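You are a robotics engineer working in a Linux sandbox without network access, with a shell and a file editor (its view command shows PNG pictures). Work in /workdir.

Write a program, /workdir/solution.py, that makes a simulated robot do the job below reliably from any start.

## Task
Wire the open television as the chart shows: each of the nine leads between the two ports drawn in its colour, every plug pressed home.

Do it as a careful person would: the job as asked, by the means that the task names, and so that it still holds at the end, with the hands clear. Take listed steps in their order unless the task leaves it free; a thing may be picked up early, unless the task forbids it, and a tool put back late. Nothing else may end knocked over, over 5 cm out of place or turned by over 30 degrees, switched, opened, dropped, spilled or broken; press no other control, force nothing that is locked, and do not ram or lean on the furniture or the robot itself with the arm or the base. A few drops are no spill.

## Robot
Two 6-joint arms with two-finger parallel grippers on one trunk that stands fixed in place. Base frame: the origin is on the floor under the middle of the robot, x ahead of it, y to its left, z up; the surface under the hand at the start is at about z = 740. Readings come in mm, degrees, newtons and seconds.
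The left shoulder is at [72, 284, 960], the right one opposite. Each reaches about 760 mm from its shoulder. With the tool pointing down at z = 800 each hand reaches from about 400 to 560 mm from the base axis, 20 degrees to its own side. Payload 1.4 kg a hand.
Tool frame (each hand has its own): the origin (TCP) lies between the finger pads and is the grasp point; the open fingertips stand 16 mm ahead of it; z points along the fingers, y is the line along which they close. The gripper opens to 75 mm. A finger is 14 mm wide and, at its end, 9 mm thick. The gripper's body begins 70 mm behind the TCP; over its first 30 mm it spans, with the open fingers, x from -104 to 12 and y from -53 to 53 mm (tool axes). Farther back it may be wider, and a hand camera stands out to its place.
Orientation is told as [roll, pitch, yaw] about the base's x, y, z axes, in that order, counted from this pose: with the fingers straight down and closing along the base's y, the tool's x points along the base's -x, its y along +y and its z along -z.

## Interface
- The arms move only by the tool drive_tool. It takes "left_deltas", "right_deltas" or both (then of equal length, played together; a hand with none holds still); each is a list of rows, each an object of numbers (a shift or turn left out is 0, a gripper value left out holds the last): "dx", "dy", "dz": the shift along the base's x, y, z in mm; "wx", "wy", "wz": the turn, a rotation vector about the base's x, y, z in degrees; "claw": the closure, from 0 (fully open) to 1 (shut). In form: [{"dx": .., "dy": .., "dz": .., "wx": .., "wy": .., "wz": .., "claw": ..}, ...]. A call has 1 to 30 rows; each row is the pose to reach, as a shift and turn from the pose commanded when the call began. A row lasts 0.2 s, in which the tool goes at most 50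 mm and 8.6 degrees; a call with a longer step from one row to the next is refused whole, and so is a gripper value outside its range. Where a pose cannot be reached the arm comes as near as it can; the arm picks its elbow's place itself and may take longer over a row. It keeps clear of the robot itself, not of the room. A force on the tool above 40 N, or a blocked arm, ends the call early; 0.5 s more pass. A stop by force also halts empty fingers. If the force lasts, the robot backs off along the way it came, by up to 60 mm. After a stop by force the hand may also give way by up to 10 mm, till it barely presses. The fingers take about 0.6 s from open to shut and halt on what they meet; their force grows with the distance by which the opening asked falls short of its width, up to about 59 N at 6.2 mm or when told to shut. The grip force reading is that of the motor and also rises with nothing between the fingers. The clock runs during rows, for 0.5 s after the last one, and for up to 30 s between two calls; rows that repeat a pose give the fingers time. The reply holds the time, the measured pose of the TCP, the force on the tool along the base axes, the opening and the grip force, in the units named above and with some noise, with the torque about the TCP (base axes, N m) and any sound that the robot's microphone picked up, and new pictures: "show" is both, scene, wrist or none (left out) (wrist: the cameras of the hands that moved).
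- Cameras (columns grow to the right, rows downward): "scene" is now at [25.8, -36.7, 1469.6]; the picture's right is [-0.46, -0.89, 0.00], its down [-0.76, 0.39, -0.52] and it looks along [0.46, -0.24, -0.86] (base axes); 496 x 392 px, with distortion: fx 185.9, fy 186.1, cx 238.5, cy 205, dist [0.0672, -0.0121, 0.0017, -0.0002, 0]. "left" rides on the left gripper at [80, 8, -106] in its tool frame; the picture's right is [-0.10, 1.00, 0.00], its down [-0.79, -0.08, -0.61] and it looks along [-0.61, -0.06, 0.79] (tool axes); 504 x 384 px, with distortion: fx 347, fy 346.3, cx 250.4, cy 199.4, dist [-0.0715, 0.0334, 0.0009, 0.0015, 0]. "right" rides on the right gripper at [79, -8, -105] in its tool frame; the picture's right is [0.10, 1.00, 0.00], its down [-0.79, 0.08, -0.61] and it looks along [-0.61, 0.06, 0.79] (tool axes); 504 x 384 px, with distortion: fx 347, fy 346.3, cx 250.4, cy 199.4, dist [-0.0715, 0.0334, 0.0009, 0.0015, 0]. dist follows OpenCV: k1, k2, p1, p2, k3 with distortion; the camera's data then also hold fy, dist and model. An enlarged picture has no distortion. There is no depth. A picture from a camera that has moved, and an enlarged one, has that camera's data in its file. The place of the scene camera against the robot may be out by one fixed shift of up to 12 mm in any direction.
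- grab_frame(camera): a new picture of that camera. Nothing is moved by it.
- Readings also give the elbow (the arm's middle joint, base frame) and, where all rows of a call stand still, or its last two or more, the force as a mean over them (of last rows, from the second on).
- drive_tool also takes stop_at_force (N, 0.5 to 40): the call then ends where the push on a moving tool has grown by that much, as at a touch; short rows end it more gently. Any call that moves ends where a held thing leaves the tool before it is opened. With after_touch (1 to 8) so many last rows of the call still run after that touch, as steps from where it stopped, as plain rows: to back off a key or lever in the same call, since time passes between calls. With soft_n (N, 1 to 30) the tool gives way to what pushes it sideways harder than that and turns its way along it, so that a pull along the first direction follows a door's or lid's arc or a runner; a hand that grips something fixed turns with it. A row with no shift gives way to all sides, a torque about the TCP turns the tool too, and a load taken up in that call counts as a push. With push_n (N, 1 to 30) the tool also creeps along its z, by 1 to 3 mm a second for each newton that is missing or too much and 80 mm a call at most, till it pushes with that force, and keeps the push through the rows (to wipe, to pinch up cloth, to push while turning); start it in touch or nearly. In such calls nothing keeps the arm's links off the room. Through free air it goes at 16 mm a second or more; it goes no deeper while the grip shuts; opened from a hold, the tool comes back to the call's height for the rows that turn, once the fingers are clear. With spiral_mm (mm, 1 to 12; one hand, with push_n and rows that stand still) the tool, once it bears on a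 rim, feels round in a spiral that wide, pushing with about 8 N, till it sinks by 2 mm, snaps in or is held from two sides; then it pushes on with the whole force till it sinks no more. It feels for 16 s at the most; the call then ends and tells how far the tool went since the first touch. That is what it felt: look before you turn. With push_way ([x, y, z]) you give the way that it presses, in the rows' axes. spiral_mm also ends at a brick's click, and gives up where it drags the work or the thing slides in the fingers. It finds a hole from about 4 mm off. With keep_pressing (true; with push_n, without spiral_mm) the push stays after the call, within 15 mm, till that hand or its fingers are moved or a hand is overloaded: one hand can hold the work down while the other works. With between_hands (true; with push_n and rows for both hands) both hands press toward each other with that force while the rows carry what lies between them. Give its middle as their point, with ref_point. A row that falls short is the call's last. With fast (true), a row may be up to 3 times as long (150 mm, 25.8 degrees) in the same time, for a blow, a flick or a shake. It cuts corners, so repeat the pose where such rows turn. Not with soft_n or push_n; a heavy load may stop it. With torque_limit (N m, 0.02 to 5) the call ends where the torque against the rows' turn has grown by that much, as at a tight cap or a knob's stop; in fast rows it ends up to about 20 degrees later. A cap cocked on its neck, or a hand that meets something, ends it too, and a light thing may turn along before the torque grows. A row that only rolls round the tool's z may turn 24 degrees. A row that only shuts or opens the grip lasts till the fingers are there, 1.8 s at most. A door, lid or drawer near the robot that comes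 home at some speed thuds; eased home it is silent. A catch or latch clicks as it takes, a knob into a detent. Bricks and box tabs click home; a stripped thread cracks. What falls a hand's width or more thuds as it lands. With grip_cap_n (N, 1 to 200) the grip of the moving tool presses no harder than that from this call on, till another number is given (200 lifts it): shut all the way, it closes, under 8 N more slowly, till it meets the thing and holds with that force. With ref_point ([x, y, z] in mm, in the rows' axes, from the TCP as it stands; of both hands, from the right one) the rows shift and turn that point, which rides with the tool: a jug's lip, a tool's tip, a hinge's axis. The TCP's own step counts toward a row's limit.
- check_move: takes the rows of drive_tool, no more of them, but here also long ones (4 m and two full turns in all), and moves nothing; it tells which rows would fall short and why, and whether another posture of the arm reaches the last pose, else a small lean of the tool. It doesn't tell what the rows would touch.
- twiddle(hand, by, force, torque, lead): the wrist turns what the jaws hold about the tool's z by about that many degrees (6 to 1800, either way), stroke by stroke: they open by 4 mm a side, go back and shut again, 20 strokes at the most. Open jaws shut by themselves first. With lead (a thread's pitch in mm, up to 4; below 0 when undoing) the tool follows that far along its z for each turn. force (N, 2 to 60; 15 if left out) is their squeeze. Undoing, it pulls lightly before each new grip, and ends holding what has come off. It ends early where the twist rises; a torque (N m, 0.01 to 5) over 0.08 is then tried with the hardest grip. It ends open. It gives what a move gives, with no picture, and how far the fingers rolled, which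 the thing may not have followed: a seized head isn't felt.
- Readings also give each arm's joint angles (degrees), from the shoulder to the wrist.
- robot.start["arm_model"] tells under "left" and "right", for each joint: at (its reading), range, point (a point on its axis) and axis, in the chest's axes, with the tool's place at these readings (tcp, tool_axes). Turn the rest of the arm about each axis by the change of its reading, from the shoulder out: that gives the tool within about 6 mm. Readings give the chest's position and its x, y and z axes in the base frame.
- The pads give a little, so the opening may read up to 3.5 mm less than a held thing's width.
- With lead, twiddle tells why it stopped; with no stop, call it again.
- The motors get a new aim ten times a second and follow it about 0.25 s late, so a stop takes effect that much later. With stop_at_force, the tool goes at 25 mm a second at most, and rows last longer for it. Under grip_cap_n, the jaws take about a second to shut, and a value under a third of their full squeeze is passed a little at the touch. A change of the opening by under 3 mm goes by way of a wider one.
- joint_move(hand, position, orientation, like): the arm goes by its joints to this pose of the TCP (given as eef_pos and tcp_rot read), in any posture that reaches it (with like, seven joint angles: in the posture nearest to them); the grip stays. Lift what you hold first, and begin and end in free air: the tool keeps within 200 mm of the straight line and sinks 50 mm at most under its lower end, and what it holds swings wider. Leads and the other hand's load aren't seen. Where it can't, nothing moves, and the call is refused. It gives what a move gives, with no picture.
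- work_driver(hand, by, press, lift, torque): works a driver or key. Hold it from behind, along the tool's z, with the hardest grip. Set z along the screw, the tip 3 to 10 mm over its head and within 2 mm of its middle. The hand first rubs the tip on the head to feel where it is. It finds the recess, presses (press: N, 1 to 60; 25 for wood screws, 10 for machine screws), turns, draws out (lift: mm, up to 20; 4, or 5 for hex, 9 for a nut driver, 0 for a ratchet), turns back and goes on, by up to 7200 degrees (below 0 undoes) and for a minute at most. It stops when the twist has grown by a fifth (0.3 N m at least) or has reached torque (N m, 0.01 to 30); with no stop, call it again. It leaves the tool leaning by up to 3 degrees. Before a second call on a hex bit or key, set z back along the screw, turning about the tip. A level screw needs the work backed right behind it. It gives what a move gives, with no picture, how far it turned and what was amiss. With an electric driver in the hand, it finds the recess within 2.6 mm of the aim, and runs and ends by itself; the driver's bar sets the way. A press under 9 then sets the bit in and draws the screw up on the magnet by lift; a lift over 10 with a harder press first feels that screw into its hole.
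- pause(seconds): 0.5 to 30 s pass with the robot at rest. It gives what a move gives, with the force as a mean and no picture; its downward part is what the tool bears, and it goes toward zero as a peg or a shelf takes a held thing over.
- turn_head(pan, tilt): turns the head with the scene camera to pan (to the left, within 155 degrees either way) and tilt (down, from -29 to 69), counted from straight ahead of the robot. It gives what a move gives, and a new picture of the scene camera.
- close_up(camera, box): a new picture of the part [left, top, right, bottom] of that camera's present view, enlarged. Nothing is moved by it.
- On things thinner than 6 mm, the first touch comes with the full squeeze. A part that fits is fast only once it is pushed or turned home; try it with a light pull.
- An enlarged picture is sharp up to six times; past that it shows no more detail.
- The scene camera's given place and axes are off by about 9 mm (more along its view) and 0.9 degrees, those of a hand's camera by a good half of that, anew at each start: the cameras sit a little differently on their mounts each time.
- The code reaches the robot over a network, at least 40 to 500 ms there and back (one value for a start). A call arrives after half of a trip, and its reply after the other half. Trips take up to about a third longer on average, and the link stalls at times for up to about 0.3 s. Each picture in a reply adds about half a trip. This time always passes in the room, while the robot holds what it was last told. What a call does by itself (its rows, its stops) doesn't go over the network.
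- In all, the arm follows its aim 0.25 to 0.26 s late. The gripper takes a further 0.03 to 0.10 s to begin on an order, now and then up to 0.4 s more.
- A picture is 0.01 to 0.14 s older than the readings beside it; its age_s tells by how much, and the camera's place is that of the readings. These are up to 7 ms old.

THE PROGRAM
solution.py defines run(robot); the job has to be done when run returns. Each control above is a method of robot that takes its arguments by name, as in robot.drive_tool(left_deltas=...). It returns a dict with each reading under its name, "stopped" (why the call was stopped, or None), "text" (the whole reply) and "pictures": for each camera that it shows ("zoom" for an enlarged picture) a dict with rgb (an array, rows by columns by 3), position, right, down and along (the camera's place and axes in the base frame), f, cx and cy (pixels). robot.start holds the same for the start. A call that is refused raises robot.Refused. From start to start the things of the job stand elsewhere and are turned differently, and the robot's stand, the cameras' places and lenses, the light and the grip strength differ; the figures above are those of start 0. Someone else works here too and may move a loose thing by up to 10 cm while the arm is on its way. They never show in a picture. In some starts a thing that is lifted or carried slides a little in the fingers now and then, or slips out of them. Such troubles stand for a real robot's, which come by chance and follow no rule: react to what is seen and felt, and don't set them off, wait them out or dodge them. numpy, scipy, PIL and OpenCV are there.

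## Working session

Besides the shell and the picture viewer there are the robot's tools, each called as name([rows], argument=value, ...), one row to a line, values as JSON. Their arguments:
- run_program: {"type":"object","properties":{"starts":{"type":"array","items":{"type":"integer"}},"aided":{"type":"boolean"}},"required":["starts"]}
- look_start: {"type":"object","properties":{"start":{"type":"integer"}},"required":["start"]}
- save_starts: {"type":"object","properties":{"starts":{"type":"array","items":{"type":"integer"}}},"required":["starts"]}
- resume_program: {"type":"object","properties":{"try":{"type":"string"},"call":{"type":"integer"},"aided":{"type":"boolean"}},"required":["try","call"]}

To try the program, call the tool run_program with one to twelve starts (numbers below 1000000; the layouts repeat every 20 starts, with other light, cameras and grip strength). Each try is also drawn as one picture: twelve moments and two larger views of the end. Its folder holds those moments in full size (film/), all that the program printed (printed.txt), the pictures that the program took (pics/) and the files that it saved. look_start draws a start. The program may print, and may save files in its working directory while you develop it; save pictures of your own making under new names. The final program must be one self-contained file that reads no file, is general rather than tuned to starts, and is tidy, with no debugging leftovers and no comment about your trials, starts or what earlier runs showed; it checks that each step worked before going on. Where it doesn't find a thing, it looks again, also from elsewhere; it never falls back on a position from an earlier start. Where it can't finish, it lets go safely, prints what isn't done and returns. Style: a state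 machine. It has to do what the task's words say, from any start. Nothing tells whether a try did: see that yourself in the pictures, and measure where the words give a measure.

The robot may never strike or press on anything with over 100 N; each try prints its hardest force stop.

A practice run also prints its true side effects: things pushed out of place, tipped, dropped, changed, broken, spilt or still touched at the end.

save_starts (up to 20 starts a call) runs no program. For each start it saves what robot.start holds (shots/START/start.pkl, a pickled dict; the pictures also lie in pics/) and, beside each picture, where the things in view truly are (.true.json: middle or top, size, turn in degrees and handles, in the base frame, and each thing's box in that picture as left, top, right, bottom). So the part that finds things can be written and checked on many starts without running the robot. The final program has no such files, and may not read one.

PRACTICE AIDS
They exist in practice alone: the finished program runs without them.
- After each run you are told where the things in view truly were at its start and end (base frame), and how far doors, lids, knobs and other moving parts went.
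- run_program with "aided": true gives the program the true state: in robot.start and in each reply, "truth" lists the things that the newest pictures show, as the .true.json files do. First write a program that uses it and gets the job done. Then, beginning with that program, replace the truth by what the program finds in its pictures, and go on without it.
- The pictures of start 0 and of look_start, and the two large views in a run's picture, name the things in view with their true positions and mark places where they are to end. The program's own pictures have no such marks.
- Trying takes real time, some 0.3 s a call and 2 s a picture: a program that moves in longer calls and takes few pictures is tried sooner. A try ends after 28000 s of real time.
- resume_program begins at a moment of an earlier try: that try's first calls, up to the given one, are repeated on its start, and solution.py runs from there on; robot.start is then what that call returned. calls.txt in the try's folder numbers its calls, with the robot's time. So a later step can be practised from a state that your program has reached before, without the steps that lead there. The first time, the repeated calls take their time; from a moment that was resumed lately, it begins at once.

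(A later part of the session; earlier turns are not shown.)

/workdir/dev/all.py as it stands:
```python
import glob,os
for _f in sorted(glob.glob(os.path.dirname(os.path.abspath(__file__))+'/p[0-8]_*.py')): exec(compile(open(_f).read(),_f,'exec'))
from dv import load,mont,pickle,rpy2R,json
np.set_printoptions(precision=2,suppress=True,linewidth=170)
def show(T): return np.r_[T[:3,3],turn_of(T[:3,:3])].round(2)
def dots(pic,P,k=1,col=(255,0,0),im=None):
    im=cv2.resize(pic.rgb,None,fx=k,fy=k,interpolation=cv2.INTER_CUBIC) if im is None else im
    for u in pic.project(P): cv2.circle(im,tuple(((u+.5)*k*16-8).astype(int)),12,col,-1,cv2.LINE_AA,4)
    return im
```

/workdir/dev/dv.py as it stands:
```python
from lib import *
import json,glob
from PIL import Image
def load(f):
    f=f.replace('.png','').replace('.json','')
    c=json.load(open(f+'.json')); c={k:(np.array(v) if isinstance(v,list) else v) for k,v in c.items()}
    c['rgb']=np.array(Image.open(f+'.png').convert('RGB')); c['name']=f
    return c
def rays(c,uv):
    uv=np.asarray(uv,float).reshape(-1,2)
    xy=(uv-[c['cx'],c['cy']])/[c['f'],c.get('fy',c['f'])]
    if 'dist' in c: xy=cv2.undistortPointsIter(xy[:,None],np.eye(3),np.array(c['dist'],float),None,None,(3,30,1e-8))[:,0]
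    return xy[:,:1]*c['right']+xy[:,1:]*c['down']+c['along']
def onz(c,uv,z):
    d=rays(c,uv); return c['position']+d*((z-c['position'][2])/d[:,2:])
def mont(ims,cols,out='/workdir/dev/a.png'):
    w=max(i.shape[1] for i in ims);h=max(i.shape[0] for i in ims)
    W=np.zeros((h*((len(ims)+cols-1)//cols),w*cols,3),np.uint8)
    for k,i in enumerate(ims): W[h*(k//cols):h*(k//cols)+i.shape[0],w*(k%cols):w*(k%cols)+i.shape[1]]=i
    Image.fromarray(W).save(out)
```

```bash
cd /workdir/dev; cat seg.sh; cat sm.py; ls ../; W=170 ./seg.sh 061 449 30 200
```

```text
#!/bin/bash
# seg.sh run start from to [all]
awk -v a=$3 -v b=$4 '/^  #/{n=substr($1,2)+0} n>=a&&n<=b' ../runs/$1_start$2/log.txt | { [ -n "$5" ] && cat || grep -v "^  #"; } | sed 's/true None//; s/\[ */[/g; s/ *\]/]/g;s/moved None //' | tr -s ' ' | cut -c1-${W:-140}; echo
import glob,re,sys,collections
T=collections.defaultdict(list)
for d in sorted(glob.glob(f'/workdir/runs/{sys.argv[1]}_start*')):
    s=d.split('start')[-1];o=[];last=None;n=0;col=None
    for l in open(d+'/log.txt'):
        m=re.match(r'  #(\d+)',l)
        if m: n=int(m[1])
        if l.startswith('STATE'):
            _,st,col,t=l.split();t=float(t)
            if last: T[last[0]].append(t-last[1])
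            last=st,t
        if l.startswith('drawn'): o.append('d'+l.split()[1].split('.')[0])
        if l.startswith('SEATED'): o.append(col[:3]+l.split()[2])
        if 'MISS' in l: o.append('m')
        if l.startswith('SETBACK'):
            w=l.split();o.append(f"[{col[:3]} {w[1]} #{n} {' '.join(w[2:]).replace('its plug ','').replace('the fingers ','')[:26]}]")
    print(s,' '.join(o))
print({k:(len(v),round(sorted(v)[len(v)//2]),round(sum(v))) for k,v in T.items()})
dev
pics
runs
shots
solution.py
start0
 drag 19.97 [1.2 0.2 14.2] [-1.1 -0.1 9.9]
 drag 16.56 [32.8 -0. 14.3] [3.7 0. 11.]
 drag 14.06 [46.8 -0.4 14.4] [4.2 -0.8 10.7]
 drag 12.66 [59.5 -0.7 14.] [6.4 -0.7 9.4]
 drag -2.56 [57. 0.1 13.7] [4.5 0. 11.5]
STATE draw_tray None 102.7
set 0 [221.9 -17.1 788.2 -0.3 -0.2 0.4] 0.75
found pink 1.81 [array([0.9, -39.5, -324. , -39.5, 180.]), array([1.3, 202.5, -330. , -39.5, 0.])]
found brown 1.73 [array([1.2, 207. , -225.6, -39.5, -2.]), array([0. , -43.3, -216.8, -39.5, 178.])]
found blue 1.78 [array([1.3, 205.5, -189.6, -39.5, -2.]), array([0. , -44.8, -180.8, -39.5, 178.])]
found red 1.76 [array([1.3, 201. , -401.1, -39.5, -2.]), array([0. , -49.3, -392.3, -39.5, 178.])]
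found purple 1.74 [array([1.2, 201. , -365.1, -39.5, -2.]), array([0. , -49.3, -356.3, -39.5, 178.])]
found yellow 1.67 [array([1.2, 207. , -155.1, -39.5, -2.]), array([0. , -43.3, -146.3, -39.5, 178.])]
found orange 1.72 [array([1.2, 199.5, -435.6, -39.5, -2.]), array([0. , -50.8, -426.8, -39.5, 178.])]
found green 1.75 [array([1.3, 204. , -260.1, -39.5, -2.]), array([0. , -46.3, -251.3, -39.5, 178.])]
drawn 45.05
 tray truth [('yel', [294.0, -164.0, 746.0]), ('blu', [294.0, -199.0, 746.0]), ('bro', [294.0, -234.0, 746.0])]
STATE choose None 106.8
set 0 [221.9 -17.1 788.3 -0.3 -0.2 0.4] 0.75
stands 44 {} pin14=0.00 pin17=0.03 bro3=0.72 bro7=0.67 whi10=0.33 whi9=0.54 blu13=0.00 blu16=0.00 red2=0.00 red6=0.00 pur12=0.00 pur15=0.00 yel1=0.00 yel5=0.00 ora8=0.00 
STATE find brown 117.5
set 0 [221.9 -17.1 788.3 -0.3 -0.2 0.4] 0.75
found brown 1.74 [array([1.2, 204. , -224.1, -39.5, -2.]), array([0. , -46.3, -215.3, -39.5, 178.])]
STATE pick brown 119.5
sight right 20 [-0.4 -0.5 0.5 0.1 -0. 0.1] 0.96
 lying 50 [211.3 -218. -45.5] tilt 91.52 hd -1.47 sh 0.92 true 90
 lying 53 [209.3 -217.2 -43.3] tilt 92.22 hd -1.82 sh 0.86 true 90
 lying 55 [209. -217.5 -43.6] tilt 88.16 hd -2.01 sh 0.72 true 90
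 land [1.8 0.3 7.1]
 land [1.6 0.5 7.]
 land [1.7 0.3 7.]
picked [2.5 -1.2 16.4] -89.34
STATE stand brown 154.7
 moved 1419
 moved 635
 moved 301
 moved 5
sight right 20 [1.4 -3.8 -1.4 0.4 -0.8 0.1] 0.98
 held 74 a -89.01 grip [20.7 -0.2 15.6] moved [3.9 0.1 -0.2] sh 0.91 tilt 73.9 true 74
 moved 0
 truth standing [([274.0, -79.0, 782.0], -167.0, 10), ([288.0, -237.0, 858.0], -178.0, 61)]
STATE take brown 173.2
angle -15
sight left 20 [12.1 14.8 0.1 3.2 1.6 -1.8] 0.93
sight left 0 [5.2 1.4 2.6 -0.2 1.2 0.6] 0.85
 close 85 [65.1 -60.5 -17.7] tilt 4.35 hd -90.59 moved [4.5 -4.9 -3.2 -2.5 27.6 -10.2] sh 0.71 true 3
 wrong 27.65
 close 89 [64.5 -59.2 -17.7] tilt 4.98 hd -103.83 moved [1.3 -0.4 -0.6 -2.6 20.6 0.3] sh 0.69 true 3
 wrong 27.17
 close 92 [63.9 -60.3 -17.7] tilt 21.06 hd -88.94 moved [-0.9 -0.8 0.5 -2.1 4.9 8.3] sh 0.71 true 22
 wrong 10.95
 close 94 [63.3 -61.8 -17.7] tilt 21.23 hd -85.3 moved [-1.4 -0.5 0.5 -1.3 -0.1 -0.2] sh 0.67 true 22
 close 96 [63.2 -62.6 -17.7] tilt 21.54 hd -84.59 moved [-0.7 -0.2 0.3 -0.3 -0.3 -0.2] sh 0.79 true 22
 close 99 [62.5 -63.1 -17.7] tilt 23.52 hd -87.82 moved [-0.5 -0.7 0.2 1.2 -2. 0.3] sh 0.62 true 26
STATE carry brown 216.6
 held 105 a -10.49 grip [-0.3 -0.6 13.3] moved [0.3 -0.7 -0.7] sh 0.44 tilt 16.89 true 25
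 held 105 a 5.1 grip [-4. -0. 11.4] moved [0.9 0.6 -1.9] sh 0.61 tilt 1.63 true 25
bearing [-70. 20. 15.] 3.4
bearing [-70. 40. 0.] 2.16
bearing [-85. 40. 0.] 0.26
bearing [-70. 40. 15.] 2.4
bearing [-70. 30. 15.] 3.4
STATE insert brown 229.2
sight left 20 [-1.2 -15.2 -13.1 2.5 -1.4 -0.8] 0.9
sight left 0 [0.7 -1.3 -0.8 -0.1 -2.1 0.] 0.81
 held 113 a 5.39 grip [-3.9 -0.6 11.4] moved [0.1 -0.6 0.1] sh 0.69 tilt 24.83 true 3
 lean 12 -8.02
SETBACK insert its plug didn't go in
STATE recover brown 235.7
STATE resume brown 235.7
STATE stand brown 245.5
 moved 4777
 moved 542
 moved 149
 moved 4
sight right 20 [1.7 0.1 -0.2 0. -0.3 0.1] 0.95
 held 130 a -91.63 grip [20.3 -0.1 16.9] moved [0.5 0.1 0.4] sh 0.87 tilt 75.75 true 73
 moved 1
 truth standing [([283.0, -100.0, 779.0], -164.0, 64), ([287.0, -238.0, 858.0], -177.0, 59)]
STATE take brown 265.2
angle -15
sight left 20 [15.4 -5. 4.5 4.1 1.1 -0.3] 0.92
sight left 0 [4.8 0.5 2.5 -0.4 1. 0.5] 0.86
 close 141 [71.8 -83.3 -17.7] tilt 16.34 hd -144.84 moved [-14.8 1.8 8.9 7.3 25.2 -30.8] sh 0.49 true 64
 wrong 22.42
 close 144 [75.6 -69.6 -17.7] tilt 21.34 hd -125.6 moved [9.2 7.5 -7.7 -9.4 9.1 -28.] sh 0.42 true 84
 wrong 14.38
 close 147 [79.4 -65.3 -17.7] tilt 23.32 hd -84.57 moved [-0.4 4.9 -3.1 -14.5 -8.6 -16.7] sh 0.52 true 90
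 wrong 8.77
 close 150 [75.3 -63.4 -17.7] tilt 19.4 hd -75.28 moved [4.5 0.2 -0.9 -5.2 -0.4 13.] sh 0.32 true 90
 close 152 [79.7 -58. -17.7] tilt 20.13 hd -76.2 moved [1.9 6.4 -2.9 -4.4 -0.5 18.5] sh 0.05 true 90
SETBACK take its plug isn't where it should be
STATE recover brown 300.7
STATE resume brown 304.9
STATE stand brown 313.8
 moved 975
 moved 69
sight right 20 [-2.2 1.3 -0.1 0.1 0.1 0.3] 0.96
 held 165 a -85.7 grip [20.7 -0.1 15.3] moved [0.3 -0. -0.5] sh 0.93 tilt 66.53 true 70
 moved 2
 truth standing [([284.0, -105.0, 779.0], -162.0, 69), ([286.0, -238.0, 859.0], -178.0, 65)]
STATE take brown 328.1
angle -15
sight left 20 [-4.3 -0.5 -1.9 0.5 -0.7 -0.3] 0.89
sight left 0 [4.4 0.8 1.6 -0.5 0.8 0.3] 0.87
 close 177 [95.8 -73.3 -17.7] tilt 9.17 hd -30.95 moved [-6.4 25.8 3.6 1.5 28.8 38.7] sh 0.29 true 67
SETBACK take its plug isn't where it should be
STATE recover brown 342.5
STATE resume brown 348.6
STATE stand brown 357.4
 moved 1459
 moved 429
 moved 29
sight right 20 [-2.7 0.4 -0.6 -0. 0.7 -0.] 0.98
 held 192 a -85.94 grip [20.4 -0. 15.9] moved [0.5 0. 0.3] sh 0.95 tilt 72.18 true 76
 moved 1
 truth standing [([284.0, -103.0, 779.0], -162.0, 70), ([286.0, -235.0, 858.0], -178.0, 65)]
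STATE take brown 373.1
angle -15
sight left 20 [-4.1 -0.7 -1.5 0.5 -0.8 -0.2] 0.87
sight left 0 [4. 0.3 1.7 -0.5 0.9 0.3] 0.86
```

```bash
cd /workdir/dev; cat kv.py; ls ../runs/061_start449 | head -50; python kv.py 061 449:99 449:105 449:113; grep -n "#10[0-9]\|#11[0-3]" ../runs/061_start449/log.txt | cut -c1-200
```

```text
# kv.py RUN s:n ... -> a.png with fit outline
import sys,glob
from all import *
def loadk(run,s,n,tag=''):
    f=[f for f in sorted(glob.glob(f"/workdir/runs/{run}_start{s}/k*{tag}*.pkl")) if int(f.split("/k")[-1][:4])<=int(n)+1][-1];k=pickle.load(open(f,"rb"))
    rgb=cv2.imdecode(k['jpg'],1)
    pic=Picture(dict(rgb=rgb,position=k['T'][:3,3],right=k['T'][:3,0],down=k['T'][:3,1],along=k['T'][:3,2],f=k['f'][0],fy=k['f'][1],cx=k['c'][0],cy=k['c'][1]))
    pic.mask=cv2.imdecode(k['mask'],0)
    lead=Lead(k['col'],[0,1]);lead.width=k['w']
    return k,pic,lead
def sheet(ims,cols=4,w=378,h=288,out='a.png'):
    S=np.zeros(((len(ims)+cols-1)//cols*h,cols*w,3),np.uint8)
    for i,(im,t) in enumerate(ims):
        im=cv2.resize(im,(w,h),interpolation=cv2.INTER_AREA);cv2.putText(im,t,(4,16),0,.5,(255,255,0),1,cv2.LINE_AA);S[i//cols*h:i//cols*h+h,i%cols*w:i%cols*w+w]=im
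    cv2.imwrite(out,S[...,::-1])
def draw(pic,T,lead,col=(255,0,0),im=None):
    im=pic.rgb.copy() if im is None else im
    uv=pic.project(apply(T,plug_edges(pic,T,lead)[:,:3]))
    for u,ok in zip(uv,pic.shows(uv)): cv2.circle(im,tuple((u*16).astype(int)),26,col if ok else (0,255,255),-1,cv2.LINE_AA,4)
    return im
if __name__=='__main__':
    ims=[]
    for a in sys.argv[2:]:
        s,n,*tag=a.split(':');k,pic,lead=loadk(sys.argv[1],s,n,*tag)
        T=k['guess'] if k['tag']=='slot' else k['P']
        ims.append((draw(pic,T,lead),f"{a} {k['tag']} {k['share']:.2f}"))
    sheet(ims)
calls.txt
film
film.png
k0050lying.pkl
k0053lying.pkl
k0055lying.pkl
k0074held.pkl
k0085close.pkl
k0089close.pkl
k0092close.pkl
k0094close.pkl
k0096close.pkl
k0099close.pkl
k0105held.pkl
k0113held.pkl
k0130held.pkl
k0141close.pkl
k0144close.pkl
k0147close.pkl
k0150close.pkl
k0152close.pkl
k0165held.pkl
k0177close.pkl
k0192held.pkl
k0204close.pkl
k0219held.pkl
k0231close.pkl
k0246held.pkl
k0258close.pkl
k0261close.pkl
k0276held.pkl
k0288close.pkl
k0303held.pkl
k0315close.pkl
k0318close.pkl
log.txt
pics
printed.txt
s0044.pkl
solution.py
150:  #100 l t=215 n=1 [ 63.5 -54.6  12.5  -4.   -6.3 -87.3] F [ 1.  -2.5  0.2] w 13.2 
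151:  #101 l t=217 n=1 [ 62.3 -55.2  12.6  -4.1  -6.3 -87.5] F [ 0.9 -0.4 -0.1] w 12.6 
153:  #103 l t=218 n=2 [ 61.6 -52.8  22.1  -3.8  -5.7 -87.5] F [ 0.   0.4 -0.3] w 12.6 
154:  #103 r t=218 n=2 [  72.8 -216.    91.7   22.5   22.3  -89.1] F [ 0.1 -0.9 -0.7] w 9.5 
155:  #104 l t=220 n=5 [  41.5 -112.    32.6   -3.9   -6.   -87.7] F [-2.7  7.8  0. ] w 12.6 
156:  #104 r t=220 n=5 [  52.4 -274.2  102.5   23.    21.8  -89.2] F [-2.3  1.7  0.6] w 9.5 
164:  #106 l t=228 n=30 [  9.5 272.1 120.2  -0.1   6.3  -4. ] F [ 2.4 -1.2 -0.1] w 12.6 
165:  #106 r t=228 n=30 [ 80.1  98.2  62.2  14.8  28.  -54.4] F [-4.2 -3.1  0.3] w 9.5 
166:  #107 l t=229 n=5 [  1.3 285.8  55.8   2.2  16.3  -0.2] F [ 0.5 -0.3  2.4] w 12.6 
167:  #107 r t=229 n=5 [ 73.3 113.9  61.7   9.1  17.8 -55.6] F [-3.  -3.1 -0.9] w 9.5 
169:  #109 l t=232 n=11 [  1.  286.1  45.8   2.3  16.7  -0.3] F [-0.2 -0.3  0.1] w 12.6 
171:  #111 l t=236 n=12 [  2.1 282.8  38.9   2.4  21.4   0.2] F [ 0.8 -1.3  0.8] w 12.6 
```

```bash
cd /workdir/dev; cat p3_plug.py
```

```text
# ---------------------------------------------------------------- leads and their plugs
# A plug's frame: the origin at the tip of its tongue, z the way it goes in, y along its width.

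TONGUE, PLUG_LENGTH, PLUG_THICKNESS, CABLE = 7.5, 24.2, 9.0, 202.0
BODY = np.array([0, 0, -16.0])  # the middle of a plug's body
COLOURS = {
    "yellow": (230, 200, 33), "blue": (52, 91, 197), "brown": (118, 68, 46),
    "green": (50, 155, 66), "white": (232, 230, 222), "pink": (229, 113, 159),
    "purple": (127, 61, 177), "red": (204, 49, 42), "orange": (233, 116, 33),
}
CELL = 1.5  # the size of a cell in the maps on which leads are sought


class Lead:
    """A lead and its two sockets, the nearer one first."""

    def __init__(self, colour, sockets):
        self.colour, self.width = colour, SOCKETS[sockets[0], 2]
        self.sockets = sorted(sockets, key=lambda socket: SOCKETS[socket, :2] @ [1, -0.01])
        self.seated, self.setbacks = [], 0
        self.sought = []  # the places at which a hand went for it

    @property
    def free(self):
        """The socket to fill next."""
        return next(socket for socket in self.sockets if socket not in self.seated)


def chroma(log):
    return log - np.mean(log, axis=-1, keepdims=True)


def hue_of(colour):
    """The direction in log colour in which a lead stands out."""
    return np.array(WHITE) if colour == "white" else unit(chroma(np.log(np.array(COLOURS[colour]) + 12.0)))


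def unlikeness(log, colour):
    """How far log colours are from a lead's colour, in light, shade or glare."""
    gain, glare = lattice(0.8 ** np.arange(-1, 6), [0, 25, 55]).T
    shades = np.log(np.minimum(gain[:, None] * np.add.outer(glare, COLOURS[colour]), 255) + 12)
    tolls = 0.08 * abs(np.log(gain / 0.8)) + glare * (1.5 - gain) / 500
    return (cdist(shades, log.reshape(-1, 3)) + tolls[:, None]).min(0).reshape(log.shape[:-1])


class Map:
    """A picture's colours at a grid of points."""

    def __init__(self, pic, grid):
        uv = pic.project(grid)
        self.grid, self.log, self.seen = grid, sample(pic.log, uv), pic.shows(uv)
        self.unlike = {colour: unlikeness(self.log, colour) for colour in COLOURS}

    def ground(self, size):
        return cv2.medianBlur(np.uint8(np.clip(40 * self.log + 0.5, 0, 255)), size).astype(np.float32) / 40

    def like(self, colour, reach=21):
        """How much each point looks like a lead of this colour, from 0 to 1. White outshines the ground within a reach."""
        if colour == "white":
            brighter = self.log.mean(-1) - cv2.dilate(self.ground(31).mean(-1), np.ones((reach, reach), np.uint8))
            like = np.clip(brighter / 0.09 - 0.3, 0, 1) * np.clip(2 - norm(chroma(self.log)) / 0.15, 0, 1)
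        else:
            own, rival = self.unlike[colour], np.min([self.unlike[other] for other in COLOURS if other != colour], 0)
            like = np.clip(0.5 + (rival - own) / 0.25, 0, 1) * np.clip((0.75 - own) / 0.3, 0, 1)
        return np.float32(like * self.seen)

    def like_cable(self, colour):
        """The same, with what is so thin that its colour blends with the ground's."""
        ground = self.ground(9)
        change, full = chroma(self.log - ground), chroma(np.log(0.8 * np.array(COLOURS[colour]) + 12) - ground)
        thin = np.clip(norm(change) / norm(full) / 0.35, 0, 1) * np.clip(((unit(change) * unit(full)).sum(-1) - 0.9) / 0.05, 0, 1)
        return np.float32(np.maximum(self.like(colour), thin * self.seen * (colour != "white")))


def level_grid(frame, xs, ys):
    return apply(frame, lattice(xs, ys, [0])).reshape(len(xs), len(ys), 3)


def plug_pose(tip, yaw, tilt):
    """A plug's pose. At a tilt of 0 it points down, at -90 along the heading yaw."""
    return pose(tip, rz(yaw) @ ry(tilt) @ DOWN)


def other_end(plug):
    """The other plug of a lead that lies straight."""
    return backed(plug, CABLE + 2 * PLUG_LENGTH) @ pose(R=rx(180))


def gaps_in(row):
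    """The empty places in a row of evenly spaced poses that lie along their y axes, and one beyond each of its ends."""
    row = sorted(row, key=lambda T: T[1, 3])
    distances = norm(np.diff([T[:3, 3] for T in row], axis=0))
    pitch = np.percentile(distances, 30)
    counts = np.round(distances / pitch).astype(int)
    gaps = [blend(a, b, k / count) for a, b, count in zip(row, row[1:], counts) for k in range(1, count)]
    return gaps + [row[0] @ pose([0, -pitch, 0]), row[-1] @ pose([0, pitch, 0])]


def spot_plugs(like, line, grid, width, count):
    """The likeliest plugs on maps of likeness to plug and cable, whose cells lie at the grid's points: score and pose."""
    u, v = np.meshgrid(span(39, CELL), span(39, CELL), indexing="ij")

    def mean_over(part, image=like):
        return cv2.filter2D(image, -1, np.float32(part / part.sum()), borderType=cv2.BORDER_CONSTANT)

    yaws, scores = np.arange(0, 360, 10), []
    for yaw in yaws:
        along, across, _ = np.tensordot(rz(-yaw), [u, v, 0 * u], 1)
        body = mean_over((abs(along) < 8) & (abs(across) < width / 2))
        cable = mean_over((along < -13) & (along > -36) & (abs(across) < 2), line)
        beside = (along < 10) & (along > -36) & (abs(abs(across) - np.where(along > -12, width / 2 + 7, 8)) < 2.5)
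        around = mean_over(beside | (abs(along - 22) < 3) & (abs(across) < width / 2 + 3))
        scores.append(np.minimum(body, 0.45 + cable) + 0.3 * np.minimum(cable, body) - 1.5 * around)
    best, turned, found = np.max(scores, 0), np.argmax(scores, 0), []
    for _ in range(count):
        at = np.unravel_index(best.argmax(), best.shape)
        found.append((best[at], plug_pose(grid[at], yaws[turned[at]], -90) @ pose(-BODY)))
        best[norm(grid - grid[at]) < 25] = -1
    return found


def cheapest_ways(cost, ends):
    """The cells on the cheapest way over a map from each of these cells to each earlier one."""
    index = np.arange(cost.size).reshape(cost.shape)
    links = [(index[1:], index[:-1], 1), (index[:, 1:], index[:, :-1], 1),
             (index[1:, 1:], index[:-1, :-1], 1.41), (index[1:, :-1], index[:-1, 1:], 1.41)]
    a, b, length = np.hstack([[one.ravel(), other.ravel(), np.full(one.size, step)] for one, other, step in links])
    a, b = a.astype(int), b.astype(int)
    graph = coo_matrix((length * (cost.flat[a] + cost.flat[b]), (a, b)), (cost.size, cost.size)).tocsr()
    before = dijkstra(graph, False, ends, return_predecessors=True)[1]
    for i in range(len(ends)):
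        for j in range(i):
            way = [ends[j]]
            while way[-1] != ends[i]:
                way.append(before[i, way[-1]])
            yield i, j, np.array(way)


def map_bench(pic, low, high):
    """The map on which lying leads are sought between two corners."""
    xs, ys = np.arange(low[0], high[0], CELL), np.arange(low[1], high[1], CELL)
    return Map(pic, level_grid(pose((TRAY_Z + PLUG_THICKNESS / 2) * UP), xs, ys))


def find_lead(pic, bench, lead):
    """Seeks a lying lead on a map. Gives a score and, for both ends, a score and the plug's pose.

    Where a straight lead has one end hidden, that end gets a score of 0.
    """
    line, points = bench.like_cable(lead.colour), bench.grid.reshape(-1, 3)
    spots, options = spot_plugs(bench.like(lead.colour), line, bench.grid, lead.width, 6), []
    for score, plug in spots:
        ways = turned(plug, BODY, rolls=span(14, 1))
        cells = np.array([apply(T, lattice([0], span(3, 1.5), np.arange(-160, -30, 5)))[:, :2] for T in ways])
        filled = sample(line, ((cells - points[0, :2]) / CELL)[..., ::-1]).reshape(len(ways), 5, -1).max(1).mean(1)
        plug = ways[int(round(np.flatnonzero(filled > filled.max() - 0.02).mean()))]
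        options.append((score + 2 * filled.max() - 1.5, [(score, plug), (0.0, other_end(plug))]))
    ends = [norm(points - apply(plug, [0, 0, -PLUG_LENGTH])).argmin() for _, plug in spots]
    for i, j, way in cheapest_ways(1.25 - line, ends):
        length = norm(np.diff(points[np.r_[way[::8], way[-1]]], axis=0)).sum()
        slack = length - norm(points[way[0]] - points[way[-1]])
        score = min(spots[i][0], spots[j][0]) + line.flat[way].mean() - abs(length - CABLE) / 60 - min(slack / 100, 0.5)
        options.append((score, [spots[i], spots[j]]))
    score, ends = max(options, key=lambda option: option[0])
    return score, [(own, come_to_rest(pic, plug)) for own, plug in ends]


def come_to_rest(pic, plug):
    """The pose of a lying plug, moved along the camera's ray onto the set if that is where the ray comes down."""
    tip = pic.on_plane(pic.project(plug[:3, 3]), np.eye(4), BOARD_Z + PLUG_THICKNESS / 2)[0]
    return pose(tip, plug[:3, :3]) if top_of(FLOORS, tip) > TRAY_Z else plug


def seated_plug(socket):
    return plug_pose(mouth(socket) - TONGUE * UP, 0, 0)


def stands_in(pic, lead, socket):
    """How much the place of a seated plug's upper half has the lead's colour, from 0 to 1."""
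    like = Map(pic, level_grid(pose(mouth(socket) + 13 * UP), span(39, 1.3), span(39, 1.3))).like(lead.colour, 1)
    return float(cv2.blur(like, (int(lead.width / 1.3) - 1, 7))[28:33, 28:33].max())


def slab(x, y, z, bevel=0.0):
    """The corners of a level rectangle about the z axis, with its corners cut off."""
    return np.vstack([lattice([-x, x], [bevel - y, y - bevel], [z]), lattice([bevel - x, x - bevel], [-y, y], [z])])


@lru_cache
def plug_parts(width):
    """The corners of a plug's body, collar and tongue."""
    x, y = PLUG_THICKNESS / 2, width / 2
    body = np.vstack([slab(x - 0.8, y - 0.8, -7.5), slab(x, y, -8.3, 0.8), slab(x, y, -23.4, 0.8), slab(x - 0.8, y - 0.8, -24.2)])
    collar = np.vstack([slab(x + 0.35, y + 0.35, -21.2, 0.3), slab(x + 0.35, y + 0.35, -23.0, 0.3)])
    tongue = np.vstack([slab(2.32, y - 1.28, -7.5), slab(2.32, y - 1.28, -1.35), slab(1.47, y - 2.13, 0)])
    return body, collar, tongue


def within(ring, uv):
    """Which pixels lie inside a convex ring of pixels."""
    side, to = np.roll(ring, -1, 0) - ring, uv[:, None] - ring
    cross = side[:, 0] * to[..., 1] - side[:, 1] * to[..., 0]
    return (cross > 0).all(1) | (cross < 0).all(1)


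def plug_edges(pic, T, lead, gap=1.0, shaded=False):
    """The outline of a plug and the edge of its rear face, as the picture's camera sees them at the pose T.

    In a hand's shade a white plug may be darker than what lies behind it.
    """
    eye = apply(inv(T), pic.eye)
    rings = [part[cv2.convexHull(np.float32(pic.project(apply(T, part))), returnPoints=False)[:, 0]] for part in plug_parts(lead.width)]
    outlines = [pic.project(apply(T, ring)) for ring in rings]
    from_behind = eye[2] < -TONGUE
    covers = ([1] if from_behind else [1, 2], [0], [0] if from_behind else [])
    hue, rows = hue_of(lead.colour), []
    for k, ring in enumerate(rings):
        sides = np.roll(ring, -1, 0) - ring
        outs = unit(np.cross(sides, ring - eye))
        outs *= np.sign((outs * (ring - ring.mean(0))).sum(1))[:, None]
        counts = (norm(sides) / gap - 0.2).astype(int)
        on = np.repeat(np.arange(len(ring)), counts)
        along = (np.arange(len(on)) - (np.cumsum(counts) - counts)[on] + 0.5) / counts[on]
        points = ring[on] + along[:, None] * sides[on]
        inside = np.array([within(outline, pic.project(apply(T, points))) for outline in outlines])
        steps = np.outer(np.ones(len(on)) if k < 2 else -1.0 * inside[0], hue)
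        if lead.colour == "white":
            steps[inside[2] | (k == 2) | shaded] = 0
        at_cable = (points[:, 2] < -20) & (abs(points[:, 1]) < 2.5)
        rows += list(np.hstack([points, unit(sides)[on], outs[on], steps])[~inside[covers[k]].any(0) & ~at_cable])
    if eye[2] < -PLUG_LENGTH - 20 and abs(eye[0]) > 20:
        for y in np.arange(1.2 - lead.width / 2, lead.width / 2 - 1, gap):
            rows.append([np.sign(eye[0]) * 4.1, y, -23.8, 0, 1, 0, 0, 0, -1, 0, 0, 0])
    return np.array(rows)


def coloured(pic, T, lead):
    """How much of a plug's body at the pose T has the lead's hue in the picture."""
    uv = pic.project(apply(T, lattice([0], span(lead.width / 2 - 1.5, 1), np.arange(-22, -9))))
    tint = chroma(sample(pic.log, uv[pic.shows(uv)]))
    fits = norm(tint) < 0.35 if lead.colour == "white" else tint @ hue_of(lead.colour) > np.maximum(0.75 * norm(tint), 0.1)
    return fits.sum() / max(len(fits), 1)


def turned(plug, about, rolls=(0,), tilts=(0,), twists=(0,)):
    """The plug's pose, turned about one of its points and its x, y and z axes in each of these ways."""
    return [plug @ nudge(np.r_[0, 0, 0, spin], about) for spin in lattice(rolls, tilts, twists)]


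def fit_plug(pics, lead, guesses, shifts, spread, steps=(0, 0, 0), shaded=False):
    """Tries each pose at each shift in pictures from one place, and refines the best. Gives the pose and its fit (0 to 1).

    steps: by how much the best are also tried turned to both sides about each axis.
    """
    scale = pics[0].f[0] / norm(guesses[0][:3, 3] - pics[0].eye)

    def best_of(poses, shifts, gap, count):
        ranked = []
        for T in poses:
            edges = plug_edges(pics[0], T, lead, gap, shaded)
            score = np.mean([score_shifts(pic, T, edges, shifts, max(0.5 * gap * scale, 1.2), 0.2, 0.3) for pic in pics], 0)
            T = pose(shifts[score.argmax()]) @ T
            ranked.append((score.max() * min(coloured(pics[0], T, lead) + 0.3, 1), T))
        return sorted(ranked, key=lambda item: -item[0])[:count]

    fits, near = [], lattice(span(1.5, 0.5), span(1.5, 0.5), [0]) @ pics[0].T[:3, :3].T
    for _, start in best_of(guesses, shifts, 1.5, 4):
        if any(steps):
            start = best_of(turned(start, BODY, *[sorted({-step, 0, step}) for step in steps]), near, 1.0, 1)[0][1]
        T = start
        for reach in (1.2, 0.7, 0.35):
            edges = plug_edges(pics[0], T, lead, 1.0, shaded)
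            T, share = fit_edges(pics, edges, T, spread, [max(round(reach * scale), 2)] * 2, BODY, start, 0.04)
        fits.append((best_of([T], np.zeros((1, 3)), 0.5, 1)[0][0], T, share * min(coloured(pics[0], T, lead) / 0.6, 1)))
    return max(fits, key=lambda fit: fit[0])[1:]
```

View /workdir/dev/a.png

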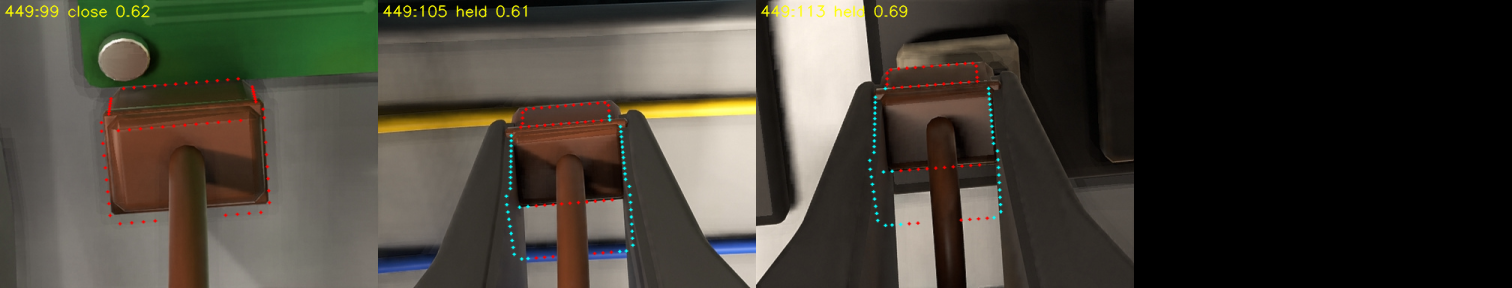

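```bash
cd /workdir/dev; for s in 102 113 417 418 419 420 439 444 451 453; do echo "== $s"; grep -v "^  #" ../runs/061_start$s/log.txt | grep -B9 "MISS" | grep "held\|slot\|MISS\|land\|lean" | sed 's/\[ */[/g; s/ *\]/]/g' | tr -s ' ' | cut -c1-125; done
```

```text
== 102
 lean 0 42.03
 held 110 a 18.62 grip [-0.2 0.1 11.4] moved [0.2 0. 0.] sh 0.81 tilt 0.45 true 0
 slot 110 [0.4 0.3 0.3] sh 1.0
 land [0.1 -0.7 0.1]
 land [0.1 -1.5 1.9]
 land [-0.7 -0.9 0.8]
 MISS touched -2.86 now [-3.2 1.3 -2.1]
== 113
 held 254 a 9.95 grip [1.6 0.4 11.4] moved [-0.2 0.3 0.5] sh 0.53 tilt 2.19 true 1
 held 254 a 9.93 grip [1.7 0.2 11.3] moved [0.1 -0.2 -0.1] sh 0.6 tilt 2.21 true 1
 lean 0 9.49
 held 256 a 10.0 grip [1.7 0.2 11.4] moved [0. -0.2 0.] sh 0.6 tilt 0.05 true 3
 slot 256 [0.6 -0. 0.4] sh 0.87
 land [0.8 -1. 2.]
 land [0.6 -0.5 2.]
 MISS touched 0.37 now [0.4 -0.5 0.4]
== 417
 held 198 a 23.3 grip [1.1 -0.4 12.2] moved [0.2 0.1 -0.2] sh 0.64 tilt 0.48 true 1
 lean 0 14.15
 held 200 a 23.34 grip [1.1 -0.4 12.1] moved [0. 0. -0.] sh 0.78 tilt 0.2 true 1
 slot 200 [0.2 -0.3 0.3] sh 1.0
 land [-0.7 -0.3 0.8]
 MISS touched -2.4 now [-1.3 0.1 -2.4]
 held 264 a 21.04 grip [0.2 -0.3 12.2] moved [-0.4 -0.3 0.7] sh 0.72 tilt 0.53 true 4
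 lean 0 20.22
 held 266 a 20.91 grip [0.2 -0.1 12.2] moved [-0. 0.2 -0.] sh 0.7 tilt 0.11 true 5
 slot 266 [0.3 0.1 0.3] sh 1.0
 land [1.5 -1.1 2.6]
 land [0.2 -0.4 2.7]
 MISS touched 1.4 now [0.2 -0.1 1.4]
== 418
 held 151 a 5.22 grip [0.9 -0. 11.7] moved [-1.7 -0.2 0.4] sh 0.76 tilt 6.66 true 7
 lean 0 16.64
 held 153 a 5.2 grip [1.1 1. 11.9] moved [0.2 1.1 0.2] sh 0.37 tilt 0.08 true 0
 slot 153 [-0.3 0.3 -0.2] sh 1.0
 land [-0.1 -0. -0.3]
 MISS touched -3.17 now [-0.9 0.3 -2.8]
== 419
 held 95 a -12.84 grip [-0.6 1. 11.9] moved [0.1 1.4 -0.] sh 0.4 tilt 1.57 true 18
 held 95 a 4.75 grip [-2.4 0.4 11.4] moved [3.6 -0.7 -0.9] sh 0.38 tilt 16.15 true 18
 lean 0 21.17
 held 98 a -12.89 grip [-0.5 1. 11.9] moved [0.1 -0. 0.] sh 0.46 tilt 0.2 true 17
 slot 98 [0.9 0.3 0.3] sh 1.0
 land [-2.4 -0.2 8.3]
 land [-3.7 0. 7.1]
 land [-3.8 -0.3 7.2]
 MISS touched 5.05 now [-2.6 0.2 5.]
 held 109 a -9.81 grip [-3.9 -0.1 16.9] moved [0.7 -0.9 -0.1] sh 0.51 tilt 4.71 true 12
 held 109 a 30.28 grip [-6. 0.7 14.8] moved [9.1 0.8 -5.9] sh 0.43 tilt 44.8 true 12
 lean 0 16.78
 held 112 a -9.72 grip [-3.9 -0.3 16.8] moved [-0. -0.2 -0.] sh 0.58 tilt 0.2 true 17
 slot 112 [-0.9 -0.1 -0.3] sh 0.65
 land [1.7 0. 2.5]
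 land [-0.5 -0.4 2.7]
 MISS touched 0.68 now [0.4 -0.4 0.7]
 held 245 a 15.53 grip [-2.6 -0.5 14.2] moved [-0.1 -0.1 0.] sh 0.63 tilt 0.42 true 4
 lean 0 25.71
 held 247 a 15.47 grip [-2.6 -0.8 14.2] moved [0. -0.3 0.] sh 0.54 tilt 0.06 true 4
 slot 247 [0.4 -0.3 0.4] sh 1.0
 land [0.9 0.2 3.8]
 land [2.3 -0.1 3.8]
 land [2.5 0.1 3.6]
 MISS touched 2.88 now [2.8 0.2 2.9]
== 420
 held 102 a 20.93 grip [2.4 0.1 11.4] moved [0.3 0.2 -0.2] sh 0.65 tilt 0.37 true 1
 lean 0 18.93
 held 105 a 20.92 grip [2.4 0.1 11.4] moved [-0. 0.1 0.] sh 0.71 tilt 0.25 true 1
 slot 105 [0.3 -0.2 0.4] sh 1.0
 land [1.4 -1.4 -0.]
 land [-0.2 -0.2 -0.1]
 MISS touched -2.71 now [-2.5 1.1 -2.7]
== 439
 held 106 a 1.92 grip [-0.1 0.8 12.4] moved [0.4 0.2 -0.3] sh 0.69 tilt 2.48 true 3
 lean 0 1.55
 held 108 a 2.18 grip [-0.1 0.4 12.4] moved [0.1 -0.7 -0.] sh 0.73 tilt 0.68 true 1
 slot 108 [0.8 -0.3 0.5] sh 1.0
 land [0.9 -0.2 3.]
 land [0.3 -0.5 3.2]
 MISS touched 2.06 now [0.6 -0.4 2.1]
 held 156 a 16.92 grip [0.5 -0.3 12.3] moved [-1.6 -0.4 -1.1] sh 0.76 tilt 1.12 true 1
 lean 0 8.38
 held 159 a 16.96 grip [0.5 -0.2 12.4] moved [0. 0.2 0.] sh 0.76 tilt 0.15 true 0
 slot 159 [0.7 0.3 0.7] sh 1.0
 land [0.3 -0.4 -0.]
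 MISS touched -3.74 now [-4. -0.6 -3.7]
 held 166 a 15.7 grip [2.5 0. 9.1] moved [-0.4 -0.1 0.3] sh 0.58 tilt 0.48 true 1
 lean 0 9.31
 held 169 a 15.73 grip [2.5 -0.2 9.2] moved [-0. -0.1 0.] sh 0.51 tilt 0.38 true 2
 slot 169 [0.3 -0.2 0.3] sh 1.0
 land [0.3 -0.8 -0.5]
 land [0.1 -0.5 0.1]
 MISS touched -3.1 now [-0.7 0.1 -3.2]
 held 251 a 10.48 grip [-0.4 -0.2 12.6] moved [-0.3 -0. 0.4] sh 0.59 tilt 2.53 true 3
 lean 0 35.38
 held 253 a 10.43 grip [-0.4 -0.6 12.6] moved [0. -0.4 0.] sh 0.54 tilt 0.18 true 4
 slot 253 [1. 0.3 0.8] sh 1.0
 land [0.9 -0.6 4.2]
 land [1.9 -0.5 4.2]
 land [1.2 0.4 4.2]
 MISS touched 2.91 now [1.3 -0.3 2.9]
== 444
 lean 0 17.5
 held 224 a 19.09 grip [0.6 -0.1 11.2] moved [-0. -0.1 0.] sh 0.66 tilt 0.22 true 3
 slot 224 [0. 0.7 -0.] sh 0.63
 land [0.7 -0.6 0.3]
 land [0.2 -0.8 1.]
 land [0.7 0. -0.1]
 MISS touched -2.84 now [-1.5 0.1 -2.5]
== 451
 lean 0 44.71
 held 207 a 19.12 grip [-0.6 0.2 12.7] moved [-0. 0. 0.] sh 0.85 tilt 0.02 true 0
 slot 207 [0.9 1.1 0.8] sh 1.0
 land [1.6 0.1 -0.4]
 land [0.5 1. 0.6]
 land [-0.4 -0.1 0.6]
 MISS touched -2.85 now [-3.1 1. -3.]
== 453
 lean 0 3.43
 held 134 a 21.76 grip [0.4 0.1 10.7] moved [-0. -0.3 -0.] sh 0.5 tilt 0.1 true 2
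 slot 134 [-0.1 0.3 -0.1] sh 0.81
 land [1.2 -0. 0.3]
 land [1.2 -0.6 0.7]
 land [-1.8 0.3 0.1]
 MISS touched -1.72 now [-1.2 -0.3 -1.7]
 held 221 a 30.42 grip [0.9 0.1 12.7] moved [1.7 0.1 -1.1] sh 0.71 tilt 1.97 true 0
 lean 0 1.66
 held 224 a 30.59 grip [1. 0.1 12.8] moved [0.1 -0.1 0.1] sh 0.8 tilt 0.24 true 2
 slot 224 [0.2 0. 0.3] sh 0.62
 land [-0.1 -0.3 0.1]
 MISS touched -2.89 now [-1.5 0.1 -2.7]
```

```bash
cd /workdir/dev; cat eh.py; cat all.py | head -20; W=150 ./seg.sh 061 417 218 262; W=150 ./seg.sh 061 419 130 160
```

```text
import glob,re,pickle,sys
from kv import *
from multiprocessing import Pool
cv2.setNumThreads(1)
def cases():
    out=[]
    for d in sorted(glob.glob('/workdir/runs/056_start*')):
        L=open(d+'/log.txt').read().split('STATE ');s=d.split('start')[-1]
        for i,seg in enumerate(L):
            if seg.startswith('hand_over '):
                ns=list(map(int,re.findall(r'  close (\d+)',seg)))
                kind='set' if 'SETBACK' in seg else 'miss' if 'MISS' in L[i+2] else 'ok'
                if len(ns)>1: out.append((s,ns,kind))
    return out
def one(c):
    s,ns,kind=c
    ks=[loadk('056',s,n-1,'close') for n in ns];lead=ks[0][2];plug=ks[0][0]['guess'];res=[];ref=ks[-1][0]['P']
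    for (k,pic,_),(_,reach,depth) in zip(ks,APPROACH):
        if FIT is None: found,share=k['P'],k['share']
        else: found,share=FIT(pic,lead,plug,reach,depth)
        if share>0.35 and (reach>10 or norm(apply(found,BODY)-apply(plug,BODY))<20): plug=found
        ray=unit(apply(ref,BODY)-pic.eye);d=apply(plug,BODY)-apply(ref,BODY)
        res.append((d@ray,share))
    return s,ns[0],lead.colour,kind,np.array(res)
def report(name,fit,sel=lambda c:True):
    global FIT
    FIT=fit
    with Pool(2) as p: R=p.map(one,[c for c in cases() if sel(c)],1)
    print(name,len(R))
    A=np.array([r[4] for r in R if r[3]=='ok']);print(' ok depth',np.percentile(A[:,:,0],[0,10,50,90,100],axis=0).round(1).T.tolist(),'share',np.median(A[:,:,1],0).round(2))
    for r in R:
        if r[3]!='ok' and (r[3]=='set' or abs(r[4][-1,0])>3) or abs(r[4][-1,0])>4: print('  ',r[:4],r[4][:,0].round().tolist(),r[4][:,1].round(2).tolist())
    return R
def v1(pic,lead,plug,reach,depth):
    ray=unit(apply(plug,BODY)-pic.eye)
    levels=span(15,5) if reach>10 else span(10,5) if reach>4 else [0]
    shifts=lattice(span(reach,reach/13),span(reach,reach/13),[0])@pic.T[:3,:3].T
    return fit_plug([pic],lead,[pose(d*ray)@plug for d in levels],shifts,leeway((6,6,6),(.5,.5,.5),ray_to(pic,plug),3 if reach>4 else 1,4),shaded=True)
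if __name__=='__main__':
    report('v1',v1)
import glob,os
for _f in sorted(glob.glob(os.path.dirname(os.path.abspath(__file__))+'/p[0-8]_*.py')): exec(compile(open(_f).read(),_f,'exec'))
from dv import load,mont,pickle,rpy2R,json
np.set_printoptions(precision=2,suppress=True,linewidth=170)
def show(T): return np.r_[T[:3,3],turn_of(T[:3,:3])].round(2)
def dots(pic,P,k=1,col=(255,0,0),im=None):
    im=cv2.resize(pic.rgb,None,fx=k,fy=k,interpolation=cv2.INTER_CUBIC) if im is None else im
    for u in pic.project(P): cv2.circle(im,tuple(((u+.5)*k*16-8).astype(int)),12,col,-1,cv2.LINE_AA,4)
    return im
STATE hand_over white 460.0
 held 219 a -96.22 grip [16.7 0. 15.] moved [1.9 -0.1 1.3] sh 0.64 tilt 74.06 true 70
meeting [-75. -45. 0. 0. 100. 95. 7.]
sight right 20 [0.6 -0. 7.3 -0.6 -0.9 -0.4] 0.9
 held 224 a -94.14 grip [16. 0.2 15.] moved [0.6 0.2 0.7] sh 0.75 tilt 43.94 true 39
 close 226 [146.2 85.7 89.] tilt 43.37 hd -78.2 moved [3.3 -1.8 -1.7 2.7 0.6 -2.3] sh 0.65 true 39
 close 228 [145.6 95.4 88.4] tilt 43.42 hd -77.39 moved [7.3 1.9 -6.2 -0.6 -0.1 0.5] sh 0.59 true 39
 close 230 [146.6 95.5 88.] tilt 43.7 hd -77.07 moved [0.1 0.9 0.4 -0.2 -0.3 0.2] sh 0.57 true 39
 close 232 [143.8 94.6 87.5] tilt 43.91 hd -76.83 moved [0.4 -2.9 0.5 -0.2 -0.2 0.1] sh 0.56 true 39
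SETBACK hand_over the fingers missed its plug
STATE recover white 491.7
STATE resume white 496.2
STATE hand_over white 496.2
 held 238 a -86.81 grip [17.5 0.2 11.1] moved [-1.7 0.1 -1.4] sh 0.76 tilt 36.6 true 39
meeting [-75. -25. 0. 0. 120. 95. 7.]
sight right 20 [0.3 -0.8 1. 0.2 -0.1 0.] 0.88
 held 243 a -94.97 grip [17.3 0.2 12.] moved [-1.6 -0.1 0.1] sh 0.61 tilt 33.17 true 28
 close 246 [153.8 42.3 89.] tilt 33.44 hd -77.49 moved [-8.4 -3.6 13.2 1.4 -0.2 -1.2] sh 0.72 true 28
 close 248 [152. 56.7 92.1] tilt 33.02 hd -76.81 moved [10.2 2. -10.6 -0.4 0.4 0.2] sh 0.63 true 28
 close 250 [152.9 56.8 92.1] tilt 32.71 hd -77.43 moved [-0.1 1. 0.1 0.3 0.3 -0.1] sh 0.52 true 28
 close 252 [152.5 56.8 91.7] tilt 32.41 hd -76.95 moved [0.4 -0.4 0.2 -0.3 0.3 0.2] sh 0.7 true 28
STATE carry_on white 527.3
STATE insert white 540.2
sight left 20 [1.4 0.1 -1.5 0. 0.4 -0.1] 0.73
sight left 0 [-0.3 0.1 -0.1 -0. 0. 0.] 0.71
 held 264 a 21.04 grip [0.2 -0.3 12.2] moved [-0.4 -0.3 0.7] sh 0.72 tilt 0.53 true 4
 lean 0 20.22

STATE hand_over brown 273.4
 held 131 a -83.19 grip [19.1 -0.7 11.] moved [0.6 -0.7 -0.3] sh 0.33 tilt 59.64 true 67
meeting [-45. -45. 0. -15. 120. 95. 7.]
sight right 20 [7.8 -3.6 12.7 1.1 0.3 0.5] 0.88
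 held 136 a -100.04 grip [17.4 -0.1 17.9] moved [2.3 -0.1 1.1] sh 0.66 tilt 50.97 true 42
 close 139 [85.7 197.9 94.2] tilt 51.51 hd -46.69 moved [-15.3 3.5 12.2 -1.5 -0.2 1.3] sh 0.7 true 42
 close 142 [77.9 205.9 86.9] tilt 51.2 hd -47.94 moved [12.3 -3.2 -4.2 1. 0.1 -0.8] sh 0.32 true 42
 close 144 [87. 198.9 94.9] tilt 51.14 hd -48.54 moved [-0.2 1.7 -0.3 1.5 0. -1.3] sh 0.12 true 42
SETBACK hand_over its plug isn't where it should be
STATE recover brown 301.9
STATE resume brown 306.4
STATE hand_over brown 306.4
 held 148 a -90.76 grip [17.5 -0. 15.9] moved [0.9 0.1 0.1] sh 0.65 tilt 41.96 true 42
meeting [-45. -45. 0. -15. 120. 95. 7.]
sight right 20 [0.2 0.8 -0. 0. -0.2 -0.] 0.92
 held 153 a -91.01 grip [17.3 -0.2 16.1] moved [0.2 -0.3 0.2] sh 0.53 tilt 45.32 true 45
 close 156 [93.3 190. 92.2] tilt 45.79 hd -44.17 moved [-8.2 -0.2 11.3 -1.4 -0.1 1.3] sh 0.67 true 45
 close 158 [90.2 195.7 86.6] tilt 45.38 hd -45.66 moved [8.5 -0.5 -0.6 1.1 0.1 -1.] sh 0.49 true 45
 close 160 [90.5 196.1 86.5] tilt 45.88 hd -44.42 moved [0.3 0.4 0.1 -1. -0.2 0.9] sh 0.59 true 45
```

```bash
cd /workdir/dev; cat lp.py; ls ../runs/061_start449/pics | grep png | tr '\n' ' ' | cut -c1-2500; grep -n "" ../runs/061_start449/calls.txt | sed -n 112,145p | cut -c1-110
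```

```text
# lp.py RUN s:call ... -> montage of the pictures taken by those calls
import sys,glob,json,re,cv2,numpy as np
def picof(run,s,n):
    d=f'/workdir/runs/{run}_start{s}';k=0
    calls=[l.split() for l in open(d+'/calls.txt') if l[0].isdigit()]
    idx=[int(c[0]) for c in calls if c[3] in('grab_frame','close_up','turn_head')]
    fs=[f for f in sorted(glob.glob(d+'/pics/*.png'),key=lambda f:int(f.split('/')[-1].split('_')[0])) if not f.split('/')[-1].startswith('000')]
    return fs[[i for i,v in enumerate(idx) if v<=n][-1]]
if __name__=='__main__':
    ims=[]
    for a in sys.argv[2:]:
        s,n=a.split(':');f=picof(sys.argv[1],s,int(n));im=cv2.resize(cv2.imread(f),(378,288),interpolation=cv2.INTER_AREA);cv2.putText(im,a+' '+f.split('/')[-1],(4,16),0,.5,(0,255,255),1,cv2.LINE_AA);ims.append(im)
    while len(ims)%4: ims.append(0*ims[0])
    cv2.imwrite('a.png',np.vstack([np.hstack(ims[i:i+4]) for i in range(0,len(ims),4)]))
000_left.png 000_right.png 000_scene.png 005_scene.png 006_scene.png 007_zoom.png 008_scene.png 009_zoom.png 012_right.png 014_right.png 030_scene.png 031_zoom.png 034_right.png 036_right.png 053_scene.png 054_zoom.png 055_scene.png 056_zoom.png 057_scene.png 058_zoom.png 060_right.png 063_zoom.png 067_zoom.png 069_zoom.png 080_right.png 083_right.png 085_right.png 087_right.png 089_right.png 090_right.png 091_zoom.png 093_right.png 096_right.png 100_left.png 102_left.png 104_zoom.png 109_zoom.png 112_zoom.png 115_zoom.png 117_zoom.png 120_zoom.png 124_zoom.png 127_zoom.png 131_zoom.png 133_left.png 135_left.png 136_zoom.png 137_zoom.png 144_right.png 146_right.png 148_right.png 151_right.png 153_right.png 154_right.png 155_zoom.png 157_right.png 159_right.png 163_left.png 165_left.png 167_zoom.png 170_zoom.png 174_zoom.png 177_zoom.png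 179_zoom.png 180_zoom.png 187_right.png 189_right.png 191_right.png 192_right.png 193_zoom.png 196_right.png 198_right.png 201_left.png 203_left.png 207_zoom.png 208_zoom.png 215_right.png 217_right.png 219_right.png 221_right.png 222_right.png 223_zoom.png 225_right.png 227_right.png 231_left.png 233_left.png 236_zoom.png 237_zoom.png 244_right.png 246_right.png 248_right.png 250_right.png 251_right.png 252_zoom.png 254_right.png 256_right.png 260_left.png 262_left.png 265_zoom.png 266_zoom.png 273_right.png 275_right.png 277_right.png 279_right.png 280_right.png 281_zoom.png 283_right.png 285_right.png 288_left.png 290_left.png 294_zoom.png 297_zoom.png 298_zoom.png 305_right.png 307_right.png 309_right.png 311_right.png 312_right.png 313_zoom.png 315_right.png 317_right.png 320_left.png 322_left.png 326_zoom.png 327_zoom.png 333_right.png 335_right.png 337_right.png 339_right.png 340_right.png 341_zoom.png 343_right.png 345_right.png 349_left.png 351_left.png 354_zoom.png 357_zoom.png 358_zoom.png 
112:112 235.8 s grab_frame
113:113 236.0 s close_up
114:114 236.4 s close_up
115:115 237.5 s drive_tool
116:116 239.7 s drive_tool
117:117 242.5 s drive_tool
118:118 245.5 s drive_tool
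119:119 249.6 s drive_tool
120:120 249.7 s grab_frame
121:121 250.8 s pause
122:122 250.9 s grab_frame
123:123 252.0 s pause
124:124 252.1 s grab_frame
125:125 253.3 s pause
126:126 253.4 s grab_frame
127:127 254.6 s pause
128:128 254.6 s grab_frame
129:129 254.8 s grab_frame
130:130 255.1 s close_up
131:131 259.2 s drive_tool
132:132 259.2 s grab_frame
133:133 260.4 s pause
134:134 260.5 s grab_frame
135:135 265.2 s drive_tool
136:136 271.1 s drive_tool
137:137 271.2 s grab_frame
138:138 273.6 s drive_tool
139:139 273.7 s grab_frame
140:140 276.6 s drive_tool
141:141 276.8 s close_up
142:142 279.9 s drive_tool
143:143 283.5 s drive_tool
144:144 283.6 s close_up
145:145 286.6 s drive_tool
```

```bash
cd /workdir/dev; python - <<'E'
import cv2,numpy as np
d='/workdir/runs/061_start449/pics/'
fs=['096_right','100_left','102_left','159_right','163_left','165_left','198_right','201_left','203_left']
ims=[cv2.resize(cv2.imread(d+f+'.png'),(504,384)) for f in fs]
cv2.imwrite('a.png',np.vstack([np.hstack(ims[i:i+3]) for i in (0,3,6)]))
E
```

```text
(no output)
```

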